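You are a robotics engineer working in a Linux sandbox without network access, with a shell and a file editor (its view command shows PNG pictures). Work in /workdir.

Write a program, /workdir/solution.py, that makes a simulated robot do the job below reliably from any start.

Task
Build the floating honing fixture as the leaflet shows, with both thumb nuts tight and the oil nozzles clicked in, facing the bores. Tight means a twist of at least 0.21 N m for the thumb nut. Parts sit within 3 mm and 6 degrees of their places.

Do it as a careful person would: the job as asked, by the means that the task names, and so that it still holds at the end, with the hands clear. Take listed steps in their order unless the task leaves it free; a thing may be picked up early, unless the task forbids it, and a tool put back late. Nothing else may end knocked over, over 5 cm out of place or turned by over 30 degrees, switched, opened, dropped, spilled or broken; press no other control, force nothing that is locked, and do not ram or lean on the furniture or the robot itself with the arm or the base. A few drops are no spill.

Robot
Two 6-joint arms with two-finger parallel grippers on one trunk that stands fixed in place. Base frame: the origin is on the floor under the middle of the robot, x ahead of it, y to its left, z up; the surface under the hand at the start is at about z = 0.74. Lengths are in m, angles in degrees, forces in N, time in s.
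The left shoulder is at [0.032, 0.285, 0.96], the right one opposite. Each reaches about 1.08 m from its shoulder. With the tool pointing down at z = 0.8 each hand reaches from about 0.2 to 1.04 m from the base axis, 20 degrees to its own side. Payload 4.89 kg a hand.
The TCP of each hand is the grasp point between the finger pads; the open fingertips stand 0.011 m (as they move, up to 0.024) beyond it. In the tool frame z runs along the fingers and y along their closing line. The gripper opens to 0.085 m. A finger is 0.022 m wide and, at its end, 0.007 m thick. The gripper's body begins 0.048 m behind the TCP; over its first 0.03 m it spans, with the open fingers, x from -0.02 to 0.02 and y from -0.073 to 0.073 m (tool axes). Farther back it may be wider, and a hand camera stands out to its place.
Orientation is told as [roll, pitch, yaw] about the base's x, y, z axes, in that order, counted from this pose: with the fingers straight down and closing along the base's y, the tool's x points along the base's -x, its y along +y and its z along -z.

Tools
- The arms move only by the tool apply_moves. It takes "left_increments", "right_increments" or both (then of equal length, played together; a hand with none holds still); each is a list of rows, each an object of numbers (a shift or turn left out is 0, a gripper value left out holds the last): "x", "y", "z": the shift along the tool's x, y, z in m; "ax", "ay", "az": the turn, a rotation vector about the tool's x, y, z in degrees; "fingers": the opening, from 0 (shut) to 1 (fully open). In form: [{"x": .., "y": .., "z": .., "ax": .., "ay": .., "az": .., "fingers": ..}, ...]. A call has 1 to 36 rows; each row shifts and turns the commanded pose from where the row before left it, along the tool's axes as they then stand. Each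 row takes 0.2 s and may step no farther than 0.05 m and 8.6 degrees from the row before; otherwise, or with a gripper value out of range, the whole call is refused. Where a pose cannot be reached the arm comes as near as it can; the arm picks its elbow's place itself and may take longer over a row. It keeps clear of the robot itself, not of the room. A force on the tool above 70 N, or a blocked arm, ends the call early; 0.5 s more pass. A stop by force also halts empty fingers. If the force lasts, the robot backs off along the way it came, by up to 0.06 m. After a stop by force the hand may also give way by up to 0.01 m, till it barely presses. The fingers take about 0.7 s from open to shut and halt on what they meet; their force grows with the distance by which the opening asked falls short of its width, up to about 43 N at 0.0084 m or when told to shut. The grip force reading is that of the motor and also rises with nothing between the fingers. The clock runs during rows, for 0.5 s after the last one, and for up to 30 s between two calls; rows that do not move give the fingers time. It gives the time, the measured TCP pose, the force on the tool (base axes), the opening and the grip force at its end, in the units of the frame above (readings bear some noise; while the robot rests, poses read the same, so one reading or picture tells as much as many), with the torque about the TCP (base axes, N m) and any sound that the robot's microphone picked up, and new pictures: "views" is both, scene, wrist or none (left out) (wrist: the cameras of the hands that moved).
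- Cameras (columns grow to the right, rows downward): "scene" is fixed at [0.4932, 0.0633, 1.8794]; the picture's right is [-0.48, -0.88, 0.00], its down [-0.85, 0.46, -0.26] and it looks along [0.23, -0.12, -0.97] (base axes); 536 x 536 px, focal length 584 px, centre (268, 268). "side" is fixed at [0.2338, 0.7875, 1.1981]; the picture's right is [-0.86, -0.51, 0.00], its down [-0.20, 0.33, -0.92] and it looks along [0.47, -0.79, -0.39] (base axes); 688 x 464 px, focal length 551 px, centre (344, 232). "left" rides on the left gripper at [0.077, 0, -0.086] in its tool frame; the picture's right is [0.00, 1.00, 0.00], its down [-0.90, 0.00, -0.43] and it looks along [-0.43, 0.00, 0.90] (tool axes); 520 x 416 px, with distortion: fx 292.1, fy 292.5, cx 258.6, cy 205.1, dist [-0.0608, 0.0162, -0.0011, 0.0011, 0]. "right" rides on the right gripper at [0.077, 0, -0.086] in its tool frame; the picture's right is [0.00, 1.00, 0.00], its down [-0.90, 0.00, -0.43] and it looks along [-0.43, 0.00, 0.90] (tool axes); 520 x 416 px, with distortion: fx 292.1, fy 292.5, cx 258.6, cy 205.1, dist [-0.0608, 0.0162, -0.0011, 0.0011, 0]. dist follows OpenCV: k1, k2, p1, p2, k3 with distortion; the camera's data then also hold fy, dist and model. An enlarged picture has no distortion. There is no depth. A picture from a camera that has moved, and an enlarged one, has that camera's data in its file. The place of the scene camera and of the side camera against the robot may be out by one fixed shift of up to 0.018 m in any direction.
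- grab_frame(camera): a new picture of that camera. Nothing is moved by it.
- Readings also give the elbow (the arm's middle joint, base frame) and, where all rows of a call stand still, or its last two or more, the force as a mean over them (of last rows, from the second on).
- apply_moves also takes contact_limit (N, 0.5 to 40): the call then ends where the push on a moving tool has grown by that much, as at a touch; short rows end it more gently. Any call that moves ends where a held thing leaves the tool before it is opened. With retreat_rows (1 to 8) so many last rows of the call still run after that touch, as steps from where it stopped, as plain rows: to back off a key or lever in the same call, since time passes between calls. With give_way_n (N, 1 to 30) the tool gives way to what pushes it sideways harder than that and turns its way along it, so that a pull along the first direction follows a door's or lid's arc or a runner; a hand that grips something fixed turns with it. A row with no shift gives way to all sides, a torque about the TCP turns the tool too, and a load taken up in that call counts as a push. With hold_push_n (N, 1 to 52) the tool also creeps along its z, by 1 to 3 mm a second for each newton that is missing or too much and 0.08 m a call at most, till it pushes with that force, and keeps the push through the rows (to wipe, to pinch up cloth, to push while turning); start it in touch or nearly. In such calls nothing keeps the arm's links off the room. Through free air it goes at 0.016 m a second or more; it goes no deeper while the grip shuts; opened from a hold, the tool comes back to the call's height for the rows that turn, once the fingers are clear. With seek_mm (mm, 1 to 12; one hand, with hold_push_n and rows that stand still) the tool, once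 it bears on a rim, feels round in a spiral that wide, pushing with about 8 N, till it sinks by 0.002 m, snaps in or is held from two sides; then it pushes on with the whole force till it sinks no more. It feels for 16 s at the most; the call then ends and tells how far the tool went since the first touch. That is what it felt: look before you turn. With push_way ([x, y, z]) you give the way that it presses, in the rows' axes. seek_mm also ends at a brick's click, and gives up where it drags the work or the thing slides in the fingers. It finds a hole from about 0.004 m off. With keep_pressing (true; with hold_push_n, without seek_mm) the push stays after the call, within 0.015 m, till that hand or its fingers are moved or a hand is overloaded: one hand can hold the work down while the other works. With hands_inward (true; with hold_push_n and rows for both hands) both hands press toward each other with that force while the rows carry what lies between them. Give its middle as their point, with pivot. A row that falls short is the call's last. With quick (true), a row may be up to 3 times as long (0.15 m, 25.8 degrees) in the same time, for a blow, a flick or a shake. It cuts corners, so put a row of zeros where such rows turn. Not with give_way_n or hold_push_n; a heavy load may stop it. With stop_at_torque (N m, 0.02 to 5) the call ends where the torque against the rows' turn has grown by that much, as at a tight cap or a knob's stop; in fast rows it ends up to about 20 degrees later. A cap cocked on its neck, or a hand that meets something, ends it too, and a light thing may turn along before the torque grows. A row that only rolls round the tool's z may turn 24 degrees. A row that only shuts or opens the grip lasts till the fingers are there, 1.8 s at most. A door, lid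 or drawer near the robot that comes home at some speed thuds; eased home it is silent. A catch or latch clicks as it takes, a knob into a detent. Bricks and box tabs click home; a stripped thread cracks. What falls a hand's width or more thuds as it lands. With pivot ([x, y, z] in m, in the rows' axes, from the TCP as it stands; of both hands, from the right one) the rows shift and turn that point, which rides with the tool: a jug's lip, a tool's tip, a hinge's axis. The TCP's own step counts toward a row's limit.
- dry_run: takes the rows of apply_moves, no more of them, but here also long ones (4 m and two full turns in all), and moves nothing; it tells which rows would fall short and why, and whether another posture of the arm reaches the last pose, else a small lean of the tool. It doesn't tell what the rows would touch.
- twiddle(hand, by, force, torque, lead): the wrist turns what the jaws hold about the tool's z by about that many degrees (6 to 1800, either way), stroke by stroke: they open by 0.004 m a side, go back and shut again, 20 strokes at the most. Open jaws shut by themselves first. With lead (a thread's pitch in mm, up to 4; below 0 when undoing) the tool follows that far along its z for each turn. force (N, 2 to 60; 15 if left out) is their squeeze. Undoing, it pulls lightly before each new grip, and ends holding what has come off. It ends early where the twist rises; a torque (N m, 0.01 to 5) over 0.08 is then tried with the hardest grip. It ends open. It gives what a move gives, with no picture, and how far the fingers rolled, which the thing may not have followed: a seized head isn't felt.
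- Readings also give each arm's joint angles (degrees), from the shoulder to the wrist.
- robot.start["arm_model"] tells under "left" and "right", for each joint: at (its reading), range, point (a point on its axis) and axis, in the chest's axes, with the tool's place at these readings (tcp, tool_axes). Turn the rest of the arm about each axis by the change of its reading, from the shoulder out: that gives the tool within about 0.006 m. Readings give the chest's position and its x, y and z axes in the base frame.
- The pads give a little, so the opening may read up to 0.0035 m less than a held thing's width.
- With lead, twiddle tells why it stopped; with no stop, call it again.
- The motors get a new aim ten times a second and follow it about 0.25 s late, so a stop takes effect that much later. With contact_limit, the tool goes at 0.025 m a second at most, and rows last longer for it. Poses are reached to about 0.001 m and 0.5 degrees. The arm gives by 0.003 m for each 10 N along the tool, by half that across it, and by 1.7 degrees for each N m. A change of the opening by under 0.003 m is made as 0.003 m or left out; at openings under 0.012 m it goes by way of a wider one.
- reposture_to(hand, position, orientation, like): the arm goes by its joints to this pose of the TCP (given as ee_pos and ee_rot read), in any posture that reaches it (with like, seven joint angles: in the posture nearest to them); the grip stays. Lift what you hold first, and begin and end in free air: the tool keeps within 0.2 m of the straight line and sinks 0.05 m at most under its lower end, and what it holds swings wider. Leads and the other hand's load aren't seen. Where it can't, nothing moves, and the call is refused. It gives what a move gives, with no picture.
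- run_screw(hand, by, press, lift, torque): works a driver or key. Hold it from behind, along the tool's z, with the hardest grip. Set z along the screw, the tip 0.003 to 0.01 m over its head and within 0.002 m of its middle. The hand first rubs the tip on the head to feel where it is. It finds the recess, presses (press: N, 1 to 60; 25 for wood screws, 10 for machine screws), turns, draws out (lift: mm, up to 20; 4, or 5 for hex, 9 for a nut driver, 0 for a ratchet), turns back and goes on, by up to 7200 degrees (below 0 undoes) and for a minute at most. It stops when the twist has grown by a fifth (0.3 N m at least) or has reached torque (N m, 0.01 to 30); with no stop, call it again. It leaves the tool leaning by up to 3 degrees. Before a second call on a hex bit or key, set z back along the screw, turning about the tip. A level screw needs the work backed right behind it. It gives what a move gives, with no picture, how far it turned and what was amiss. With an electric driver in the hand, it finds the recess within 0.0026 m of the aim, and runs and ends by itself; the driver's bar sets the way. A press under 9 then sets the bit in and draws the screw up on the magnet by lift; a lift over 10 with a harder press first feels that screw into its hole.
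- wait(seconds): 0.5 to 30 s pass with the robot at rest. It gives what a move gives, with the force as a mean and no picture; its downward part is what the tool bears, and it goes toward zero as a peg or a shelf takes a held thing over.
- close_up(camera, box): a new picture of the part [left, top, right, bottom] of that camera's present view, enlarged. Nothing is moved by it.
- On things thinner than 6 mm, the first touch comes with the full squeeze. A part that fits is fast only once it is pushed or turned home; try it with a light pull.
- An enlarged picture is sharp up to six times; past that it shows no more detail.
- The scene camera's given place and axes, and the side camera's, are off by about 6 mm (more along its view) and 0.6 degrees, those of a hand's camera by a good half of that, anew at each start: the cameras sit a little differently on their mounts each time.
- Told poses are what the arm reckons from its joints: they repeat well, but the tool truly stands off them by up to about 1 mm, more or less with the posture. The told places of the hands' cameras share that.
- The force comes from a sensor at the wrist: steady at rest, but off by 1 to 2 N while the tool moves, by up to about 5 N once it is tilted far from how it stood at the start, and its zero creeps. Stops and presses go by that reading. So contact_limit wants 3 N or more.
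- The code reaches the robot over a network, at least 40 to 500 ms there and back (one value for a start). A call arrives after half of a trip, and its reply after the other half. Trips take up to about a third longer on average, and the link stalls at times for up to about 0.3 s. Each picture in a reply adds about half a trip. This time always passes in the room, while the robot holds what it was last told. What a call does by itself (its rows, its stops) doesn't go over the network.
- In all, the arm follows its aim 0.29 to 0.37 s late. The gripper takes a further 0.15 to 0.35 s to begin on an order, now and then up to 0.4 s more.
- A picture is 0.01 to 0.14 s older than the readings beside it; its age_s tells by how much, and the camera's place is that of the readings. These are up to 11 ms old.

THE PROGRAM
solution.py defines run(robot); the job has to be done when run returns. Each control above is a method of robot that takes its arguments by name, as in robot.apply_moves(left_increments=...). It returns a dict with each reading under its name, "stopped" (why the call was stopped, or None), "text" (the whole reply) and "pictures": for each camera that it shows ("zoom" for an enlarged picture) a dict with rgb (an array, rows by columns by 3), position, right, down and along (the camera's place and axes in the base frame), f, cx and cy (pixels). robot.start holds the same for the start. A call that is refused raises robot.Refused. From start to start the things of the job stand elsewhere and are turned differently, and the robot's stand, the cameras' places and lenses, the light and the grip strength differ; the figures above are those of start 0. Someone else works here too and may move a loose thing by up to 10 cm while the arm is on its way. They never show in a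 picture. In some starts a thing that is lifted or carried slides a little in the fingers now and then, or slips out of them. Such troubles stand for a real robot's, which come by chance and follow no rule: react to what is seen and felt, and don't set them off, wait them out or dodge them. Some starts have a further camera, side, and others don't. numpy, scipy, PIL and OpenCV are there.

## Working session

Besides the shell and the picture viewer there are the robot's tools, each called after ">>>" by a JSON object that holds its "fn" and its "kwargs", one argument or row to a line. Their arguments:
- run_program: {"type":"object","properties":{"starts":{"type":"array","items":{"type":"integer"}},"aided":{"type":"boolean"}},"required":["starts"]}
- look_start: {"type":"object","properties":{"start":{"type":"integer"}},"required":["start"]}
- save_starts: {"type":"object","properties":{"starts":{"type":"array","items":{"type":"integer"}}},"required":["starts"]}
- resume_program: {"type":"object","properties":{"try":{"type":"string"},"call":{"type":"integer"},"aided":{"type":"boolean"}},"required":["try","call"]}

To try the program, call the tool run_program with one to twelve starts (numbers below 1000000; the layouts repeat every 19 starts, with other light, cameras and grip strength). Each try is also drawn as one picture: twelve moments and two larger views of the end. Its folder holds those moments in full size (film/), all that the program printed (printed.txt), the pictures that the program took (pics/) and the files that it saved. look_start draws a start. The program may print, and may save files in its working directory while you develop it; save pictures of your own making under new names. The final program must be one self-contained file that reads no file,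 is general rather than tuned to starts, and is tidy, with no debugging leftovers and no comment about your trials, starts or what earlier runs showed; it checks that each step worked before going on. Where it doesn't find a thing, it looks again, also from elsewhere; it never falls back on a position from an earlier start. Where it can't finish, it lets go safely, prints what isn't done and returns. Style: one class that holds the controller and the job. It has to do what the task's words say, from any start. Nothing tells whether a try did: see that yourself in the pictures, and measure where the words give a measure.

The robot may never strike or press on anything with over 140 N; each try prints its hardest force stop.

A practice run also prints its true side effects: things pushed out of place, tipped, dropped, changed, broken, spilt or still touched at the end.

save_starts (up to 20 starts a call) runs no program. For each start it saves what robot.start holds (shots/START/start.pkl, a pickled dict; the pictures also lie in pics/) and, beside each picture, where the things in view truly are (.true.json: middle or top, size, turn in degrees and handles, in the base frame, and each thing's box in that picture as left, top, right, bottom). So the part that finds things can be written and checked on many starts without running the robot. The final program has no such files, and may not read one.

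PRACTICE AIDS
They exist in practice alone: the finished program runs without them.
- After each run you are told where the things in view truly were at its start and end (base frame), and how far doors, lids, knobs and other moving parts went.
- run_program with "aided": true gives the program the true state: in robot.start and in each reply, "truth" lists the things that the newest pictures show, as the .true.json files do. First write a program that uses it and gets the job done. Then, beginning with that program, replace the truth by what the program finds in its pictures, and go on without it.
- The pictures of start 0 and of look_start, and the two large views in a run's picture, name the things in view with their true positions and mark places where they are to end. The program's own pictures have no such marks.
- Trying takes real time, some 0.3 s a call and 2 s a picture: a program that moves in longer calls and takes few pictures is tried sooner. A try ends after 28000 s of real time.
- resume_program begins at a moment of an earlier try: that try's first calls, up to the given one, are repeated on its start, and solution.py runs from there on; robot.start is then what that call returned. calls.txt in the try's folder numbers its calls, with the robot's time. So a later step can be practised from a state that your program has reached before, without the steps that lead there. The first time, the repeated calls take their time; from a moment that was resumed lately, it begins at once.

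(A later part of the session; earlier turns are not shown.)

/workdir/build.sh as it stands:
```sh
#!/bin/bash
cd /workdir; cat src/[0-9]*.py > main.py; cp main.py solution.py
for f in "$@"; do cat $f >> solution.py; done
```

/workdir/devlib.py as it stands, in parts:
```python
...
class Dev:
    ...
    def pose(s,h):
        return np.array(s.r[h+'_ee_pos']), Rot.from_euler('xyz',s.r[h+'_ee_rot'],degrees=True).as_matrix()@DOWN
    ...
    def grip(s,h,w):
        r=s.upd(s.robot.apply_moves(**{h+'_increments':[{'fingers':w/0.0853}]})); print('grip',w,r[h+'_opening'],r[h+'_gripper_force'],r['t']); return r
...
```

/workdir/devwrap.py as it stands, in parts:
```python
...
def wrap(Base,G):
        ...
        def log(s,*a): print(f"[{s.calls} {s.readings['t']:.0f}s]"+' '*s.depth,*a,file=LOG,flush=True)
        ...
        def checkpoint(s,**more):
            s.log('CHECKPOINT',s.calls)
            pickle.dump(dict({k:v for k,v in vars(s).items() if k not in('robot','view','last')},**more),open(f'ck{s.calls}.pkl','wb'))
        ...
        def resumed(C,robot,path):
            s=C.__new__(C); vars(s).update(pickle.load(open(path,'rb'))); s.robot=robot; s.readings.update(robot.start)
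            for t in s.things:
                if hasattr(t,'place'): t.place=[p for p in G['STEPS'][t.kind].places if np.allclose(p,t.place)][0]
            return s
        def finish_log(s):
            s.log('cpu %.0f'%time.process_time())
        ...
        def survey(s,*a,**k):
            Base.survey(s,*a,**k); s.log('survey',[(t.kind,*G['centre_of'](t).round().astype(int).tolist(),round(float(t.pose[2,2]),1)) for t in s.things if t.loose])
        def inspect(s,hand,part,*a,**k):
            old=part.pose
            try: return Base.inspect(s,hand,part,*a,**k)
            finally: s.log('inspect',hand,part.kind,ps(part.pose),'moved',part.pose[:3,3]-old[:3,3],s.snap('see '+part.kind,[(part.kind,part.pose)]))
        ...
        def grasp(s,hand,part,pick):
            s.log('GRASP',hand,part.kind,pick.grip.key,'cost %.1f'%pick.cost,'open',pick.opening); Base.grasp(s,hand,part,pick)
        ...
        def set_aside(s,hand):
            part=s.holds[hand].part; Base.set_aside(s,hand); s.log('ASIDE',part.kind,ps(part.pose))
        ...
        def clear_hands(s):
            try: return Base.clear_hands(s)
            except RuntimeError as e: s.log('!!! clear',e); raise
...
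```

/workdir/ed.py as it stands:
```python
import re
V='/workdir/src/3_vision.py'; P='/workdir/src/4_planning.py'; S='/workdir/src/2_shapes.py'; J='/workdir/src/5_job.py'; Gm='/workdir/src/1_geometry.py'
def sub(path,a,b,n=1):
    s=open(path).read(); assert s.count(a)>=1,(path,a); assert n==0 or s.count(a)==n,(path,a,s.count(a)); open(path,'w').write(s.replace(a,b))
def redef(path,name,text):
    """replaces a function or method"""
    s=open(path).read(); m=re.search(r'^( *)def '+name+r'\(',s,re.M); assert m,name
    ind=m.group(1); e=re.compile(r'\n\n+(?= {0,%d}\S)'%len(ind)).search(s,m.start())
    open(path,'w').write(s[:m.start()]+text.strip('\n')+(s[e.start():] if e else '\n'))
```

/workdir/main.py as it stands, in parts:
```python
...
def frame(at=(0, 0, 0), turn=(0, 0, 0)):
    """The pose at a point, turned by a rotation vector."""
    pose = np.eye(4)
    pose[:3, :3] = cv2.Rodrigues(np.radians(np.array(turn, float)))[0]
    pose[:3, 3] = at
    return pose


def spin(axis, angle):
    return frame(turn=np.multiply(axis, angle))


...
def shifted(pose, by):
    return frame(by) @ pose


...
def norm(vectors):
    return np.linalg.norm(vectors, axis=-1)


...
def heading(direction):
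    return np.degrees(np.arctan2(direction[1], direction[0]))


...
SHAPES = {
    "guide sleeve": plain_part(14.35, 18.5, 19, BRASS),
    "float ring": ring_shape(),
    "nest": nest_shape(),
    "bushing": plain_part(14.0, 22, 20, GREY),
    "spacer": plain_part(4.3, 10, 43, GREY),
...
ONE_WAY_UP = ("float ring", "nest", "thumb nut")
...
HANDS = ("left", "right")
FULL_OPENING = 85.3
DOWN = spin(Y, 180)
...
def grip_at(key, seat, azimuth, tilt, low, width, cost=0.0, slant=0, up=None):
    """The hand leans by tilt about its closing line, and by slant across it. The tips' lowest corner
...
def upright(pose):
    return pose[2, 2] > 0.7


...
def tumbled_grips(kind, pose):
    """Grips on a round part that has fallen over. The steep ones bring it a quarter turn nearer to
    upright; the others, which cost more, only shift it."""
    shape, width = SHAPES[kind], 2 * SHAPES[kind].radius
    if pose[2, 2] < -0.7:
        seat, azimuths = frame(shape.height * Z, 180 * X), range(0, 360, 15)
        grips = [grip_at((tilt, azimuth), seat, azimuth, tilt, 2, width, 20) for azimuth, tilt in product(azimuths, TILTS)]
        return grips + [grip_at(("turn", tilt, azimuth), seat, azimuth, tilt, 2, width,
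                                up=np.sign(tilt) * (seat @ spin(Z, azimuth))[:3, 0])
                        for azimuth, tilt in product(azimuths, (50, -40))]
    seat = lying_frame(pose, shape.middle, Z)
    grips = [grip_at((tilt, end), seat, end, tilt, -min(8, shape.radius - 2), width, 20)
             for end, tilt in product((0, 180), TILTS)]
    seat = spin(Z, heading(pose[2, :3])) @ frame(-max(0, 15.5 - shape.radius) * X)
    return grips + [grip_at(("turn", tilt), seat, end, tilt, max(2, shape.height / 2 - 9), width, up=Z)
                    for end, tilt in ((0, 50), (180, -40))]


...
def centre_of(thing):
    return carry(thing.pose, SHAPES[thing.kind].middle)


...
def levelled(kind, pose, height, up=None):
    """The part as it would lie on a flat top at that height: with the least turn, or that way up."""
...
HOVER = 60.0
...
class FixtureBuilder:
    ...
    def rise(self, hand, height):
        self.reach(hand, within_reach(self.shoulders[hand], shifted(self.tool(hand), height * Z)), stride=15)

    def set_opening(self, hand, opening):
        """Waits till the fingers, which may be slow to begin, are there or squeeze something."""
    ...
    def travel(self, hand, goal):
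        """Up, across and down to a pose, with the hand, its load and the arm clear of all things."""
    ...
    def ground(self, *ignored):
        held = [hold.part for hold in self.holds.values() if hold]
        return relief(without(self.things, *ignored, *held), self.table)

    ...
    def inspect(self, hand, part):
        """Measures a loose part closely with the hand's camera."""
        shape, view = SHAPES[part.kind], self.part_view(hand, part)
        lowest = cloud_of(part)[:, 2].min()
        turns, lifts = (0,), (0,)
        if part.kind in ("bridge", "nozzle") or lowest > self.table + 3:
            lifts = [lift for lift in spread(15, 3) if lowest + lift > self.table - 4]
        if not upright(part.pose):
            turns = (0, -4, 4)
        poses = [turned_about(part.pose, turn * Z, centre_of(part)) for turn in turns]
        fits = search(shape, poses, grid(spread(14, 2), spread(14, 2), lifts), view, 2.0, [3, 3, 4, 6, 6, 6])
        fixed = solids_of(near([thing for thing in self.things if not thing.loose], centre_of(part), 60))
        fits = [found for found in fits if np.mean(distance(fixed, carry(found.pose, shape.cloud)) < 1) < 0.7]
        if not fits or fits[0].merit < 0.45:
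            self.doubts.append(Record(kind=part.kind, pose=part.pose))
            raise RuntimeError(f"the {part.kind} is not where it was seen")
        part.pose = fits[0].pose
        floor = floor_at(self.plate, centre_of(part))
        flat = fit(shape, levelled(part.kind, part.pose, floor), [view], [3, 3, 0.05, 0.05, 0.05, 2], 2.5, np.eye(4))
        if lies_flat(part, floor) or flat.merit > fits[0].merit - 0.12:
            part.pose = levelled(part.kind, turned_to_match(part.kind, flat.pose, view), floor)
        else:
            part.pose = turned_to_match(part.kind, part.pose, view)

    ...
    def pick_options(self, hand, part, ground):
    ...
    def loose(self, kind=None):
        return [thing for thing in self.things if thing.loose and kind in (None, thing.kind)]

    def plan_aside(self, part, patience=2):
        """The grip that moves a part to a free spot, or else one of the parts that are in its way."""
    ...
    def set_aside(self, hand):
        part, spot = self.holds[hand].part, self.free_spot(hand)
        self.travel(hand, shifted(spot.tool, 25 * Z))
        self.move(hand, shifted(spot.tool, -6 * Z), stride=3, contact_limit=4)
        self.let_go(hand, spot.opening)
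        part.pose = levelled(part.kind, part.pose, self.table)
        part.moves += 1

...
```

```bash
cd /workdir && grep -v "closed\|plate \[" runs/012_start43/log.txt | cut -c1-230 | head -48; ls runs/012_start43 | grep jpg | head -20
```

```text
[307 524s] inspect left spacer [611.9 -22.8 740. ] tilt0.0 yaw0.0 moved [ 2.6  0.2 -0. ] sup=0.78 col=0.96 sig=0.94 mer=0.76
[308 526s] GRASP left spacer (0, 30, 0, 0) cost 0.1 open 34.0
[316 540s]   ~ wait {'seconds': 2} [0.3585, -0.5489, 1.0008] F [0.2, 0.3, 0.5] T [-0.03, 0.02, -0.02] op 0.0851 
[328 548s] survey [('bridge', 933, 390, 766, 1.0), ('nozzle', 822, -380, 750, 0.0), ('nozzle', 640, 132, 748, 0.1), ('thumb nut', 876, -71, 750, 1.0), ('thumb nut', 831, -320, 750, 1.0), ('spacer', 812, -237, 762, 1.0), ('spacer',
[331 562s] inspect right thumb nut [877.7 -69.8 740. ] tilt0.0 yaw0.0 moved [ 1.4  1.3 -0.2] sup=0.83 col=0.98 sig=0.83 mer=0.81
[332 564s] GRASP right thumb nut (0, 7, 0, 0) cost 1.3 open 45.6
[342 581s]   ~ wait {'seconds': 2} [0.6912, 0.0203, 0.8108] F [-1.2, -0.2, 1.6] T [-0.03, 0.01, -0.01] op 0.0851 
[354 590s] survey [('bridge', 933, 390, 766, 1.0), ('nozzle', 822, -380, 750, 0.0), ('nozzle', 640, 132, 748, 0.1), ('thumb nut', 831, -320, 750, 1.0), ('spacer', 812, -237, 762, 1.0), ('thumb nut', 742, 29, 756, -0.0), ('spacer',
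[354 590s] DROPPED 354
[354 590s] CHECKPOINT 354
[354 590s] CHECKPOINT 354
[356 609s] inspect right spacer [ 813.6 -236.3  740. ] tilt0.0 yaw-0.0 moved [ 1.2  0.8 -0.2] sup=0.77 col=0.96 sig=0.94 mer=0.75
[356 609s] GRASP right spacer (0, 30, 0, 0) cost 0.1 open 34.0
[366 624s] hold spacer shift [-0.1  0.4  0.1] [0.2 0.4 0. ] sup=0.90 col=0.96 sig=0.94 mer=0.87
[369 632s] IN spacer off [ 0.8  0.5 -0.1] cost 1.3 [809.    7.8 814.2] tilt0.9 yaw179.9 F [-1.8, -0.3, 6.9]
[374 638s] SEAT right spacer [1.1 0.4 0.7] tilt0.3 yaw0.1 sup=0.82 col=0.95 sig=0.81 mer=0.80
[374 638s] CHECKPOINT 374
[378 652s] inspect left spacer [637.7 -45.4 750.8] tilt89.6 yaw44.9 moved [0. 0. 0.] sup=0.04 col=0.00 sig=0.89 mer=0.01
[378 652s] !!! the spacer is not where it was seen
[389 659s] survey [('bridge', 933, 390, 766, 1.0), ('nozzle', 822, -380, 750, 0.0), ('nozzle', 640, 132, 748, 0.1), ('thumb nut', 831, -320, 750, 1.0), ('thumb nut', 742, 29, 756, -0.0), ('spacer', 685, -11, 751, -0.1)]
[389 659s] CHECKPOINT 389
[391 680s] inspect left spacer [673.2   5.7 750. ] tilt90.0 yaw35.2 moved [ 2.1  0.2 -2.5] sup=0.80 col=0.98 sig=0.89 mer=0.79
[391 680s] GRASP left spacer (0, 0, 0) cost 20.2 open 34.0
[401 698s] ASIDE spacer [657.6  -2.8 750. ] tilt90.0 yaw35.2
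[402 698s] inspect left spacer [656.3  -4.  750. ] tilt90.0 yaw35.1 moved [-1.3 -1.2 -0. ] sup=0.80 col=0.93 sig=0.90 mer=0.77
[402 698s] GRASP left spacer (0, 0, 0) cost 20.1 open 34.0
[412 716s] ASIDE spacer [657.4  -2.3 750. ] tilt90.0 yaw35.1
[413 716s] inspect left spacer [662.2   1.  750. ] tilt90.0 yaw34.7 moved [4.8 3.3 0. ] sup=0.80 col=0.93 sig=0.89 mer=0.76
[413 716s] GRASP left spacer (0, 0, 0) cost 20.2 open 34.0
[423 735s] ASIDE spacer [659.1  -2.9 750. ] tilt90.0 yaw34.7
[424 735s] inspect left spacer [662.1  -0.6 750. ] tilt90.0 yaw34.7 moved [3.  2.3 0. ] sup=0.79 col=0.93 sig=0.89 mer=0.76
[424 735s] GRASP left spacer (0, 0, 0) cost 20.2 open 34.0
[434 753s] ASIDE spacer [657.9  -2.8 750. ] tilt90.0 yaw34.7
[435 753s] inspect left spacer [658.9  -2.2 750. ] tilt90.0 yaw34.7 moved [1.  0.6 0. ] sup=0.80 col=0.93 sig=0.89 mer=0.77
[435 753s] GRASP left spacer (0, 0, 0) cost 20.1 open 34.0
[444 770s] ASIDE spacer [658.   -2.6 750. ] tilt90.0 yaw34.7
[445 770s] inspect left spacer [659.   -1.9 750. ] tilt90.0 yaw34.8 moved [1.  0.7 0. ] sup=0.80 col=0.91 sig=0.90 mer=0.75
[445 770s] GRASP left spacer (0, 0, 0) cost 20.0 open 34.0
[454 787s] ASIDE spacer [658.3  -2.  750. ] tilt90.0 yaw34.8
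[455 787s] inspect left spacer [658.9  -1.4 750. ] tilt90.0 yaw34.6 moved [0.6 0.6 0. ] sup=0.80 col=0.93 sig=0.89 mer=0.76
[455 787s] GRASP left spacer (0, 0, 0) cost 20.1 open 34.0
[464 804s] ASIDE spacer [657.9  -2.6 750. ] tilt90.0 yaw34.6
[465 804s] inspect left spacer [658.5  -2.2 750. ] tilt90.0 yaw34.8 moved [0.6 0.4 0. ] sup=0.80 col=0.93 sig=0.90 mer=0.77
[465 804s] GRASP left spacer (0, 0, 0) cost 20.0 open 34.0
[474 822s] ASIDE spacer [658.8  -2.4 750. ] tilt90.0 yaw34.8
[474 822s] !!! no good grip on the spacer was found
[485 829s] survey [('bridge', 933, 390, 766, 1.0), ('nozzle', 822, -380, 749, 0.0), ('nozzle', 640, 132, 747, 0.1), ('thumb nut', 831, -320, 750, 1.0), ('thumb nut', 742, 29, 756, -0.0), ('spacer', 671, -19, 751, -0.0)]
[485 829s] CHECKPOINT 485
d0307_see_spacer.jpg
d0331_see_thumb_nut.jpg
d0356_see_spacer.jpg
d0366_hold_spacer.jpg
d0367_plate.jpg
d0374_seat_spacer.jpg
d0378_see_spacer.jpg
d0391_see_spacer.jpg
d0402_see_spacer.jpg
d0413_see_spacer.jpg
d0424_see_spacer.jpg
d0435_see_spacer.jpg
d0445_see_spacer.jpg
d0455_see_spacer.jpg
d0465_see_spacer.jpg
d0488_see_spacer.jpg
d0499_see_spacer.jpg
d0509_see_spacer.jpg
d0519_see_spacer.jpg
d0530_see_spacer.jpg
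```

```bash
cd /workdir && grep -v "closed\|plate \[" runs/012_start43/log.txt | cut -c1-200 | grep -v spacer | tail -22; python3 - <<'EOF'
import cv2,numpy as np,glob
F=sorted(glob.glob('/workdir/runs/012_start43/d*thumb_nut.jpg'))[1:4]+['/workdir/runs/012_start43/d0391_see_spacer.jpg']
I=[cv2.imread(f) for f in F]; cv2.imwrite('/workdir/v/m1.png',cv2.resize(np.vstack([np.hstack(I[:2]),np.hstack(I[2:4])]),None,fx=.8,fy=.8,interpolation=cv2.INTER_AREA))
EOF
```

```text
[674 1162s] CHECKPOINT 674
[766 1325s] CHECKPOINT 766
[859 1489s] CHECKPOINT 859
[946 1650s] CHECKPOINT 946
[948 1654s] inspect left bridge [933.3 393.7 751.1] tilt8.4 yaw120.2 moved [ 0.8  3.3 -9.2] sup=0.88 col=0.99 sig=0.96 mer=0.87
[948 1654s] GRASP left bridge (0, 0, 0) cost 1.2 open 62
[957 1669s] hold bridge shift [-0.1 -0.5 -0.6] [-0.1 -0.1  0. ] sup=0.83 col=0.99 sig=0.76 mer=0.82
[961 1675s] IN bridge off [0.1 0.5 0.6] cost 0.3 [810.2 101.1 824.7] tilt0.1 yaw-89.9 F [-1.4, 1.8, 4.2]
[966 1681s] SEAT left bridge [ 0.2 -0.1  0.9] tilt1.0 yaw0.1 sup=0.91 col=0.99 sig=0.91 mer=0.90
[970 1692s] inspect right thumb nut [ 833.4 -318.4  740. ] tilt0.0 yaw-0.0 moved [ 1.9  1.5 -0.1] sup=0.83 col=0.98 sig=0.83 mer=0.82
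[970 1692s] GRASP right thumb nut (0, 7, 0, 0) cost 0.1 open 45.6
[980 1712s] ASIDE thumb nut [ 650. -120.  740.] tilt0.0 yaw-0.0
[982 1714s] inspect right thumb nut [733.4  28.  756. ] tilt90.0 yaw97.4 moved [ 1.4 -0.1 -0.1] sup=0.79 col=0.94 sig=0.83 mer=0.76
[982 1714s] GRASP right thumb nut (0, 0, 0) cost 20.1 open 45.6
[994 1735s] ASIDE thumb nut [580.  -41.1 756. ] tilt90.0 yaw97.4
[996 1737s] inspect right thumb nut [580.  -41.6 756. ] tilt90.0 yaw97.4 moved [-0.1 -0.5 -0. ] sup=0.88 col=0.90 sig=0.86 mer=0.81
[996 1737s] GRASP right thumb nut ('turn', -40, 0) cost 6.0 open 45.6
[1006 1757s] ASIDE thumb nut [590.1 -59.3 740. ] tilt0.0 yaw93.6
[1010 1769s] inspect left thumb nut [590.7 -57.9 740. ] tilt0.0 yaw0.0 moved [0.7 1.4 0. ] sup=0.79 col=0.98 sig=0.81 mer=0.78
[1010 1769s] GRASP left thumb nut (0, 7, 0, 0) cost 0.1 open 45.6
[1020 1786s] ASIDE thumb nut [590.4 -60.7 740. ] tilt0.0 yaw-0.0
[1022 1793s] cpu 178
```

View /workdir/v/m1.png

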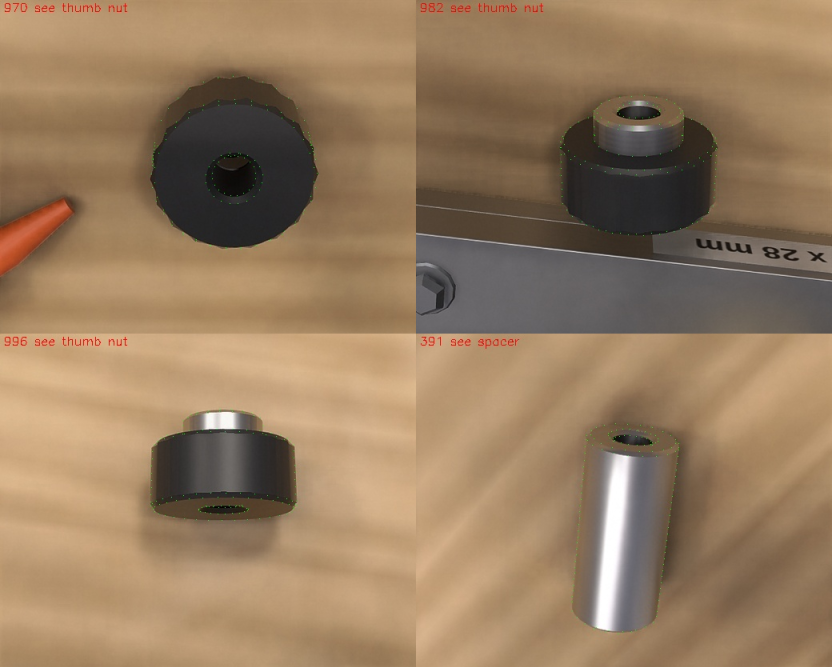

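```bash
cd /workdir && python3 - <<'EOF'
from ed import *
sub(P,'''    seat = spin(Z, heading(pose[2, :3])) @ frame(-max(0, 15.5 - shape.radius) * X)
    return grips + [grip_at(("turn", tilt), seat, end, tilt, max(2, shape.height / 2 - 9), width, up=Z)
                    for end, tilt in ((0, 50), (180, -40))]
''','''    seats = [spin(Z, heading(pose[2, :3]))]
    if kind not in ONE_WAY_UP:
        seats.append(seats[0] @ frame(shape.height * Z, 180 * X))
    for seat, (end, tilt) in product(seats, ((0, 50), (180, -40))):
        raised = frame(max(0, 22 * np.cos(np.radians(tilt)) + 1.5 - shape.radius) * X)
        grips.append(grip_at(("turn", tilt), seat @ raised, end, tilt, max(2, shape.height / 2 - 9), width, up=seat[:3, 2]))
    return grips
''')
sub(J,'''        if not upright(part.pose):
            turns = (0, -4, 4)
''','''        if not upright(part.pose):
            turns = (0, -5, 5)
''')
sub(J,'''        part.pose = fits[0].pose
        floor''','''        part.pose = fits[0].pose
        if part.pose[2, 2] < -0.7 and part.kind not in ONE_WAY_UP:
            part.pose = part.pose @ frame(shape.height * Z, 180 * X)
        floor''')
sub(J,'''        part.pose = levelled(part.kind, part.pose, self.table)
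        part.moves''','''        part.pose = levelled(part.kind, part.pose, self.table)
        part.moves''')
EOF
grep -n "up=\|\.up\b" src/*.py | cut -c1-170
cat > tail_exp.py <<'EOF'

import sys,time,pickle,os,traceback; sys.path.insert(0,'/workdir')
from devwrap import wrap
def flip(p): p.pose=p.pose@frame((16 if p.kind=='float ring' and 0 else SHAPES[p.kind].height)*Z,180*X)
def step(s,part,fake):
    """one turning grip; fake: takes the part for its mirror image"""
    if fake: flip(part)
    plan=s.plan_aside(part)[0]; h=plan.hand
    if fake: flip(part)
    s.travel(h,shifted(plan.pick.tool,HOVER*Z)); s.set_opening(h,FULL_OPENING); s.inspect(h,part)
    if fake: flip(part)
    pick=min(s.pick_options(h,part,s.ground(part)).values(),key=lambda o:o.cost)
    s.travel(h,shifted(pick.tool,HOVER*Z)); s.grasp(h,part,pick); s.rise(h,25); s.set_aside(h)
    if fake: flip(part)
    return pick.grip.key[0]=='turn'
def run(robot):
    Dev=wrap(FixtureBuilder,globals())
    s=Dev.resumed(robot,'/workdir/runs/010_start43/ck159.pkl')
    try:
        for kind in ('float ring','nest','thumb nut','spacer'):
            try:
                part=min(s.loose(kind),key=lambda p:norm(p.pose[:2,3]-(650,0)))
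                n=0
                for k in range(4):
                    n+=step(s,part,True)
                    if n==(1 if kind=='spacer' else 2): break
                for h in HANDS:
                    s.travel(h,frame(centre_of(part)+75*Z)@DOWN); s.set_opening(h,FULL_OPENING); s.inspect(h,part)
            except RuntimeError as e: s.log('!!!',e); s.clear_hands()
        s.survey(); s.checkpoint()
    finally: s.finish_log()
EOF
./build.sh tail_exp.py
```

```text
src/4_planning.py:157:def grip_at(key, seat, azimuth, tilt, low, width, cost=0.0, slant=0, up=None):
src/4_planning.py:166:    return Record(key=(*key, slant), pose=pose, width=width, up=up, cost=cost)
src/4_planning.py:224:                                up=np.sign(tilt) * (seat @ spin(Z, azimuth))[:3, 0])
src/4_planning.py:234:        grips.append(grip_at(("turn", tilt), seat @ raised, end, tilt, max(2, shape.height / 2 - 9), width, up=seat[:3, 2]))
src/4_planning.py:401:def levelled(kind, pose, height, up=None):
src/5_job.py:438:        pose = levelled(kind, tool @ hold.grip, self.table, hold.up)
src/5_job.py:483:        self.holds[hand] = Record(part=part, grip=inverse(self.tool(hand)) @ part.pose, width=grip.width, up=grip.up)
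src/5_job.py:555:        self.holds[giver], self.holds[taker].up = None, unit(Y + Z)
```

```bash
cd /workdir && python3 - <<'EOF'
from ed import *
sub(J,'''        part.pose = fits[0].pose
        if part.pose[2, 2] < -0.7 and part.kind not in ONE_WAY_UP:
            part.pose = part.pose @ frame(shape.height * Z, 180 * X)
''','''        part.pose = fits[0].pose
''')
sub(J,'''        part.pose = levelled(part.kind, part.pose, self.table)
        part.moves''','''        part.pose = levelled(part.kind, part.pose, self.table)
        if part.pose[2, 2] < -0.7 and part.kind not in ONE_WAY_UP:
            part.pose = overturned(part.kind, part.pose)
        part.moves''')
sub(P,'''def levelled(''','''def overturned(kind, pose):
    return pose @ frame(SHAPES[kind].height * Z, 180 * X)


def levelled(''')
sub(P,'seats.append(seats[0] @ frame(shape.height * Z, 180 * X))','seats.append(overturned(kind, seats[0]))')
sub(P,'seat, azimuths = frame(shape.height * Z, 180 * X), range','seat, azimuths = overturned(kind, np.eye(4)), range')
EOF
./build.sh tail_exp.py
```

```text
(no output)
```

>>> {"fn": "resume_program", "kwargs": {
  "try": "010_start43",
  "call": 159,
  "aided": true
}}

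```text
start 43: the program ran to its end; ended at 567 s after 145 calls; force stops 0; side effects: none; picture: runs/013_start43/film.png
truly, at the start (base frame, m): bronze guide sleeve middle [0.858, 0.244, 0.749], turned -154.0 degrees; brass float ring middle [0.801, 0.539, 0.748], turned -33.0 degrees; black nest middle [0.945, 0.161, 0.749], turned 91.0 degrees; raw bushing middle [0.947, -0.314, 0.75], turned -25.0 degrees; spacer sleeve middle [0.611, -0.024, 0.761], turned -70.0 degrees; bronze guide sleeve middle [0.917, 0.028, 0.749], turned -16.0 degrees; brass float ring middle [1.116, 0.383, 0.748], turned -117.0 degrees; black nest middle [0.616, 0.324, 0.749], turned 44.0 degrees; raw bushing middle [0.716, 0.163, 0.75], turned 65.0 degrees; spacer sleeve middle [0.814, -0.237, 0.761], turned -127.0 degrees; blue clamp bridge middle [0.933, 0.391, 0.757], turned 30.0 degrees; thumb nut middle [0.878, -0.07, 0.75], turned -94.0 degrees; oil nozzle middle [0.641, 0.132, 0.745], turned 24.0 degrees; thumb nut middle [0.834, -0.319, 0.75], turned -68.0 degrees; oil nozzle middle [0.824, -0.381, 0.745], turned 112.0 degrees
truly, at the end (base frame, m): bronze guide sleeve middle [0.81, 0.137, 0.757], turned -154.0 degrees; brass float ring middle [0.529, 0.22, 0.748], turned -175.0 degrees; black nest middle [0.945, 0.161, 0.749], turned 91.0 degrees; raw bushing middle [0.947, -0.314, 0.75], turned -25.0 degrees; spacer sleeve middle [0.59, -0.021, 0.75], turned -60.0 degrees; bronze guide sleeve middle [0.81, 0.063, 0.757], turned -79.0 degrees; brass float ring middle [1.116, 0.383, 0.748], turned -117.0 degrees; black nest middle [0.53, 0.1, 0.749], turned 157.0 degrees; raw bushing middle [0.716, 0.163, 0.75], turned 65.0 degrees;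 spacer sleeve middle [0.814, -0.237, 0.761], turned -127.0 degrees; blue clamp bridge middle [0.933, 0.391, 0.757], turned 30.0 degrees; thumb nut middle [0.669, -0.081, 0.75], turned -30.0 degrees; oil nozzle middle [0.641, 0.132, 0.745], turned 24.0 degrees; thumb nut middle [0.834, -0.319, 0.75], turned -68.0 degrees; oil nozzle middle [0.824, -0.381, 0.745], turned 112.0 degrees
```

```bash
cd /workdir && grep -v "closed\|plate \[" runs/013_start43/log.txt | cut -c1-700 | sed 's/ moved \[[^]]*\]//' ; python3 - <<'EOF'
import cv2,numpy as np,glob,pickle
F=sorted(glob.glob('/workdir/runs/013_start43/d*.jpg')); print(len(F))
I=[cv2.resize(cv2.imread(f),None,fx=.6,fy=.6,interpolation=cv2.INTER_AREA) for f in F][:16]
while len(I)%4: I.append(I[0]*0)
cv2.imwrite('/workdir/v/m1.png',np.vstack([np.hstack(I[i:i+4]) for i in range(0,len(I),4)]))
EOF
```

```text
[161 270s] inspect left float ring [801.2 540.  740. ] tilt0.0 yaw57.3 sup=0.84 col=0.96 sig=0.96 mer=0.82
[162 272s] GRASP left float ring ('turn', -40, 315, 0) cost 5.6 open 68.0
[173 292s] ASIDE float ring [538.9 220.9 767. ] tilt90.0 yaw102.2
[178 305s] inspect right float ring [525.7 222.2 767. ] tilt90.0 yaw103.3 sup=0.66 col=0.96 sig=0.90 mer=0.64
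[181 308s] GRASP right float ring ('turn', 50, 0) cost 6.3 open 68.0
[192 329s] ASIDE float ring [529.3 219.9 740. ] tilt0.0 yaw94.9
[196 341s] inspect left float ring [529.7 220.5 756. ] tilt0.0 yaw105.3 sup=0.78 col=0.96 sig=0.89 mer=0.75
[200 353s] inspect right float ring [528.5 220.2 756. ] tilt0.0 yaw105.4 sup=0.74 col=0.96 sig=0.89 mer=0.72
[202 357s] inspect right nest [614.6 324.7 740. ] tilt0.0 yaw43.6 sup=0.80 col=0.98 sig=0.92 mer=0.79
[203 358s] GRASP right nest ('turn', -40, 0, 0) cost 5.5 open 68.0
[213 379s] ASIDE nest [537.6  97.2 767. ] tilt90.0 yaw-106.2
[218 391s] inspect left nest [520.1 100.1 767. ] tilt90.0 yaw-106.1 sup=0.83 col=0.69 sig=0.75 mer=0.65
[218 391s] GRASP left nest ('turn', 50, 0) cost 6.2 open 68.0
[229 412s] ASIDE nest [530. 100. 740.] tilt0.0 yaw164.4
[231 414s] inspect left nest [530.1 101.  758. ] tilt0.0 yaw168.1 sup=0.75 col=0.98 sig=0.74 mer=0.74
[235 426s] inspect right nest [529.3 100.8 758. ] tilt0.0 yaw177.4 sup=0.73 col=0.98 sig=0.76 mer=0.72
[238 433s] inspect right thumb nut [877.7 -69.6 740. ] tilt0.0 yaw0.0 sup=0.88 col=0.98 sig=0.80 mer=0.87
[239 434s] GRASP right thumb nut ('turn', -40, 15, 0) cost 5.6 open 45.6
[251 457s] ASIDE thumb nut [697.5 -66.8 756. ] tilt90.0 yaw-135.4
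[255 470s] inspect left thumb nut [683.5 -52.6 756. ] tilt90.0 yaw-134.8 sup=0.82 col=0.92 sig=0.90 mer=0.77
[255 470s] GRASP left thumb nut ('turn', 50, 0) cost 6.1 open 45.6
[265 491s] ASIDE thumb nut [669.9 -80.  740. ] tilt0.0 yaw-120.0
[267 494s] inspect left thumb nut [669.  -80.6 760. ] tilt0.0 yaw-114.9 sup=0.79 col=0.97 sig=0.92 mer=0.78
[271 507s] inspect right thumb nut [669.1 -80.2 760. ] tilt0.0 yaw-117.7 sup=0.88 col=0.96 sig=0.93 mer=0.85
[276 520s] inspect left spacer [611.4 -22.6 740. ] tilt0.0 yaw-0.0 sup=0.87 col=0.96 sig=0.91 mer=0.84
[277 522s] GRASP left spacer ('turn', -40, 330, 0) cost 5.5 open 34.0
[287 543s] ASIDE spacer [608.4  -9.2 750. ] tilt90.0 yaw119.9
[289 546s] inspect left spacer [572.2 -31.5 750. ] tilt90.0 yaw119.9 sup=0.78 col=0.80 sig=0.90 mer=0.67
[293 558s] inspect right spacer [571.4 -31.9 750. ] tilt90.0 yaw119.6 sup=0.77 col=0.84 sig=0.89 mer=0.68
[304 565s] survey [('bridge', 933, 390, 766, 1.0), ('nozzle', 640, 132, 747, 0.1), ('nozzle', 822, -382, 747, 0.0), ('float ring', 1117, 384, 750, 1.0), ('nest', 944, 161, 750, 1.0), ('bushing', 715, 164, 750, 1.0), ('bushing', 945, -315, 750, 1.0), ('thumb nut', 831, -320, 750, 1.0), ('thumb nut', 668, -80, 750, 1.0), ('spacer', 812, -237, 762, 1.0), ('nest', 528, 101, 749, -1.0), ('spacer', 589, -21, 751, -0.0)]
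[304 565s] CHECKPOINT 304
[304 565s] cpu 25
15
```

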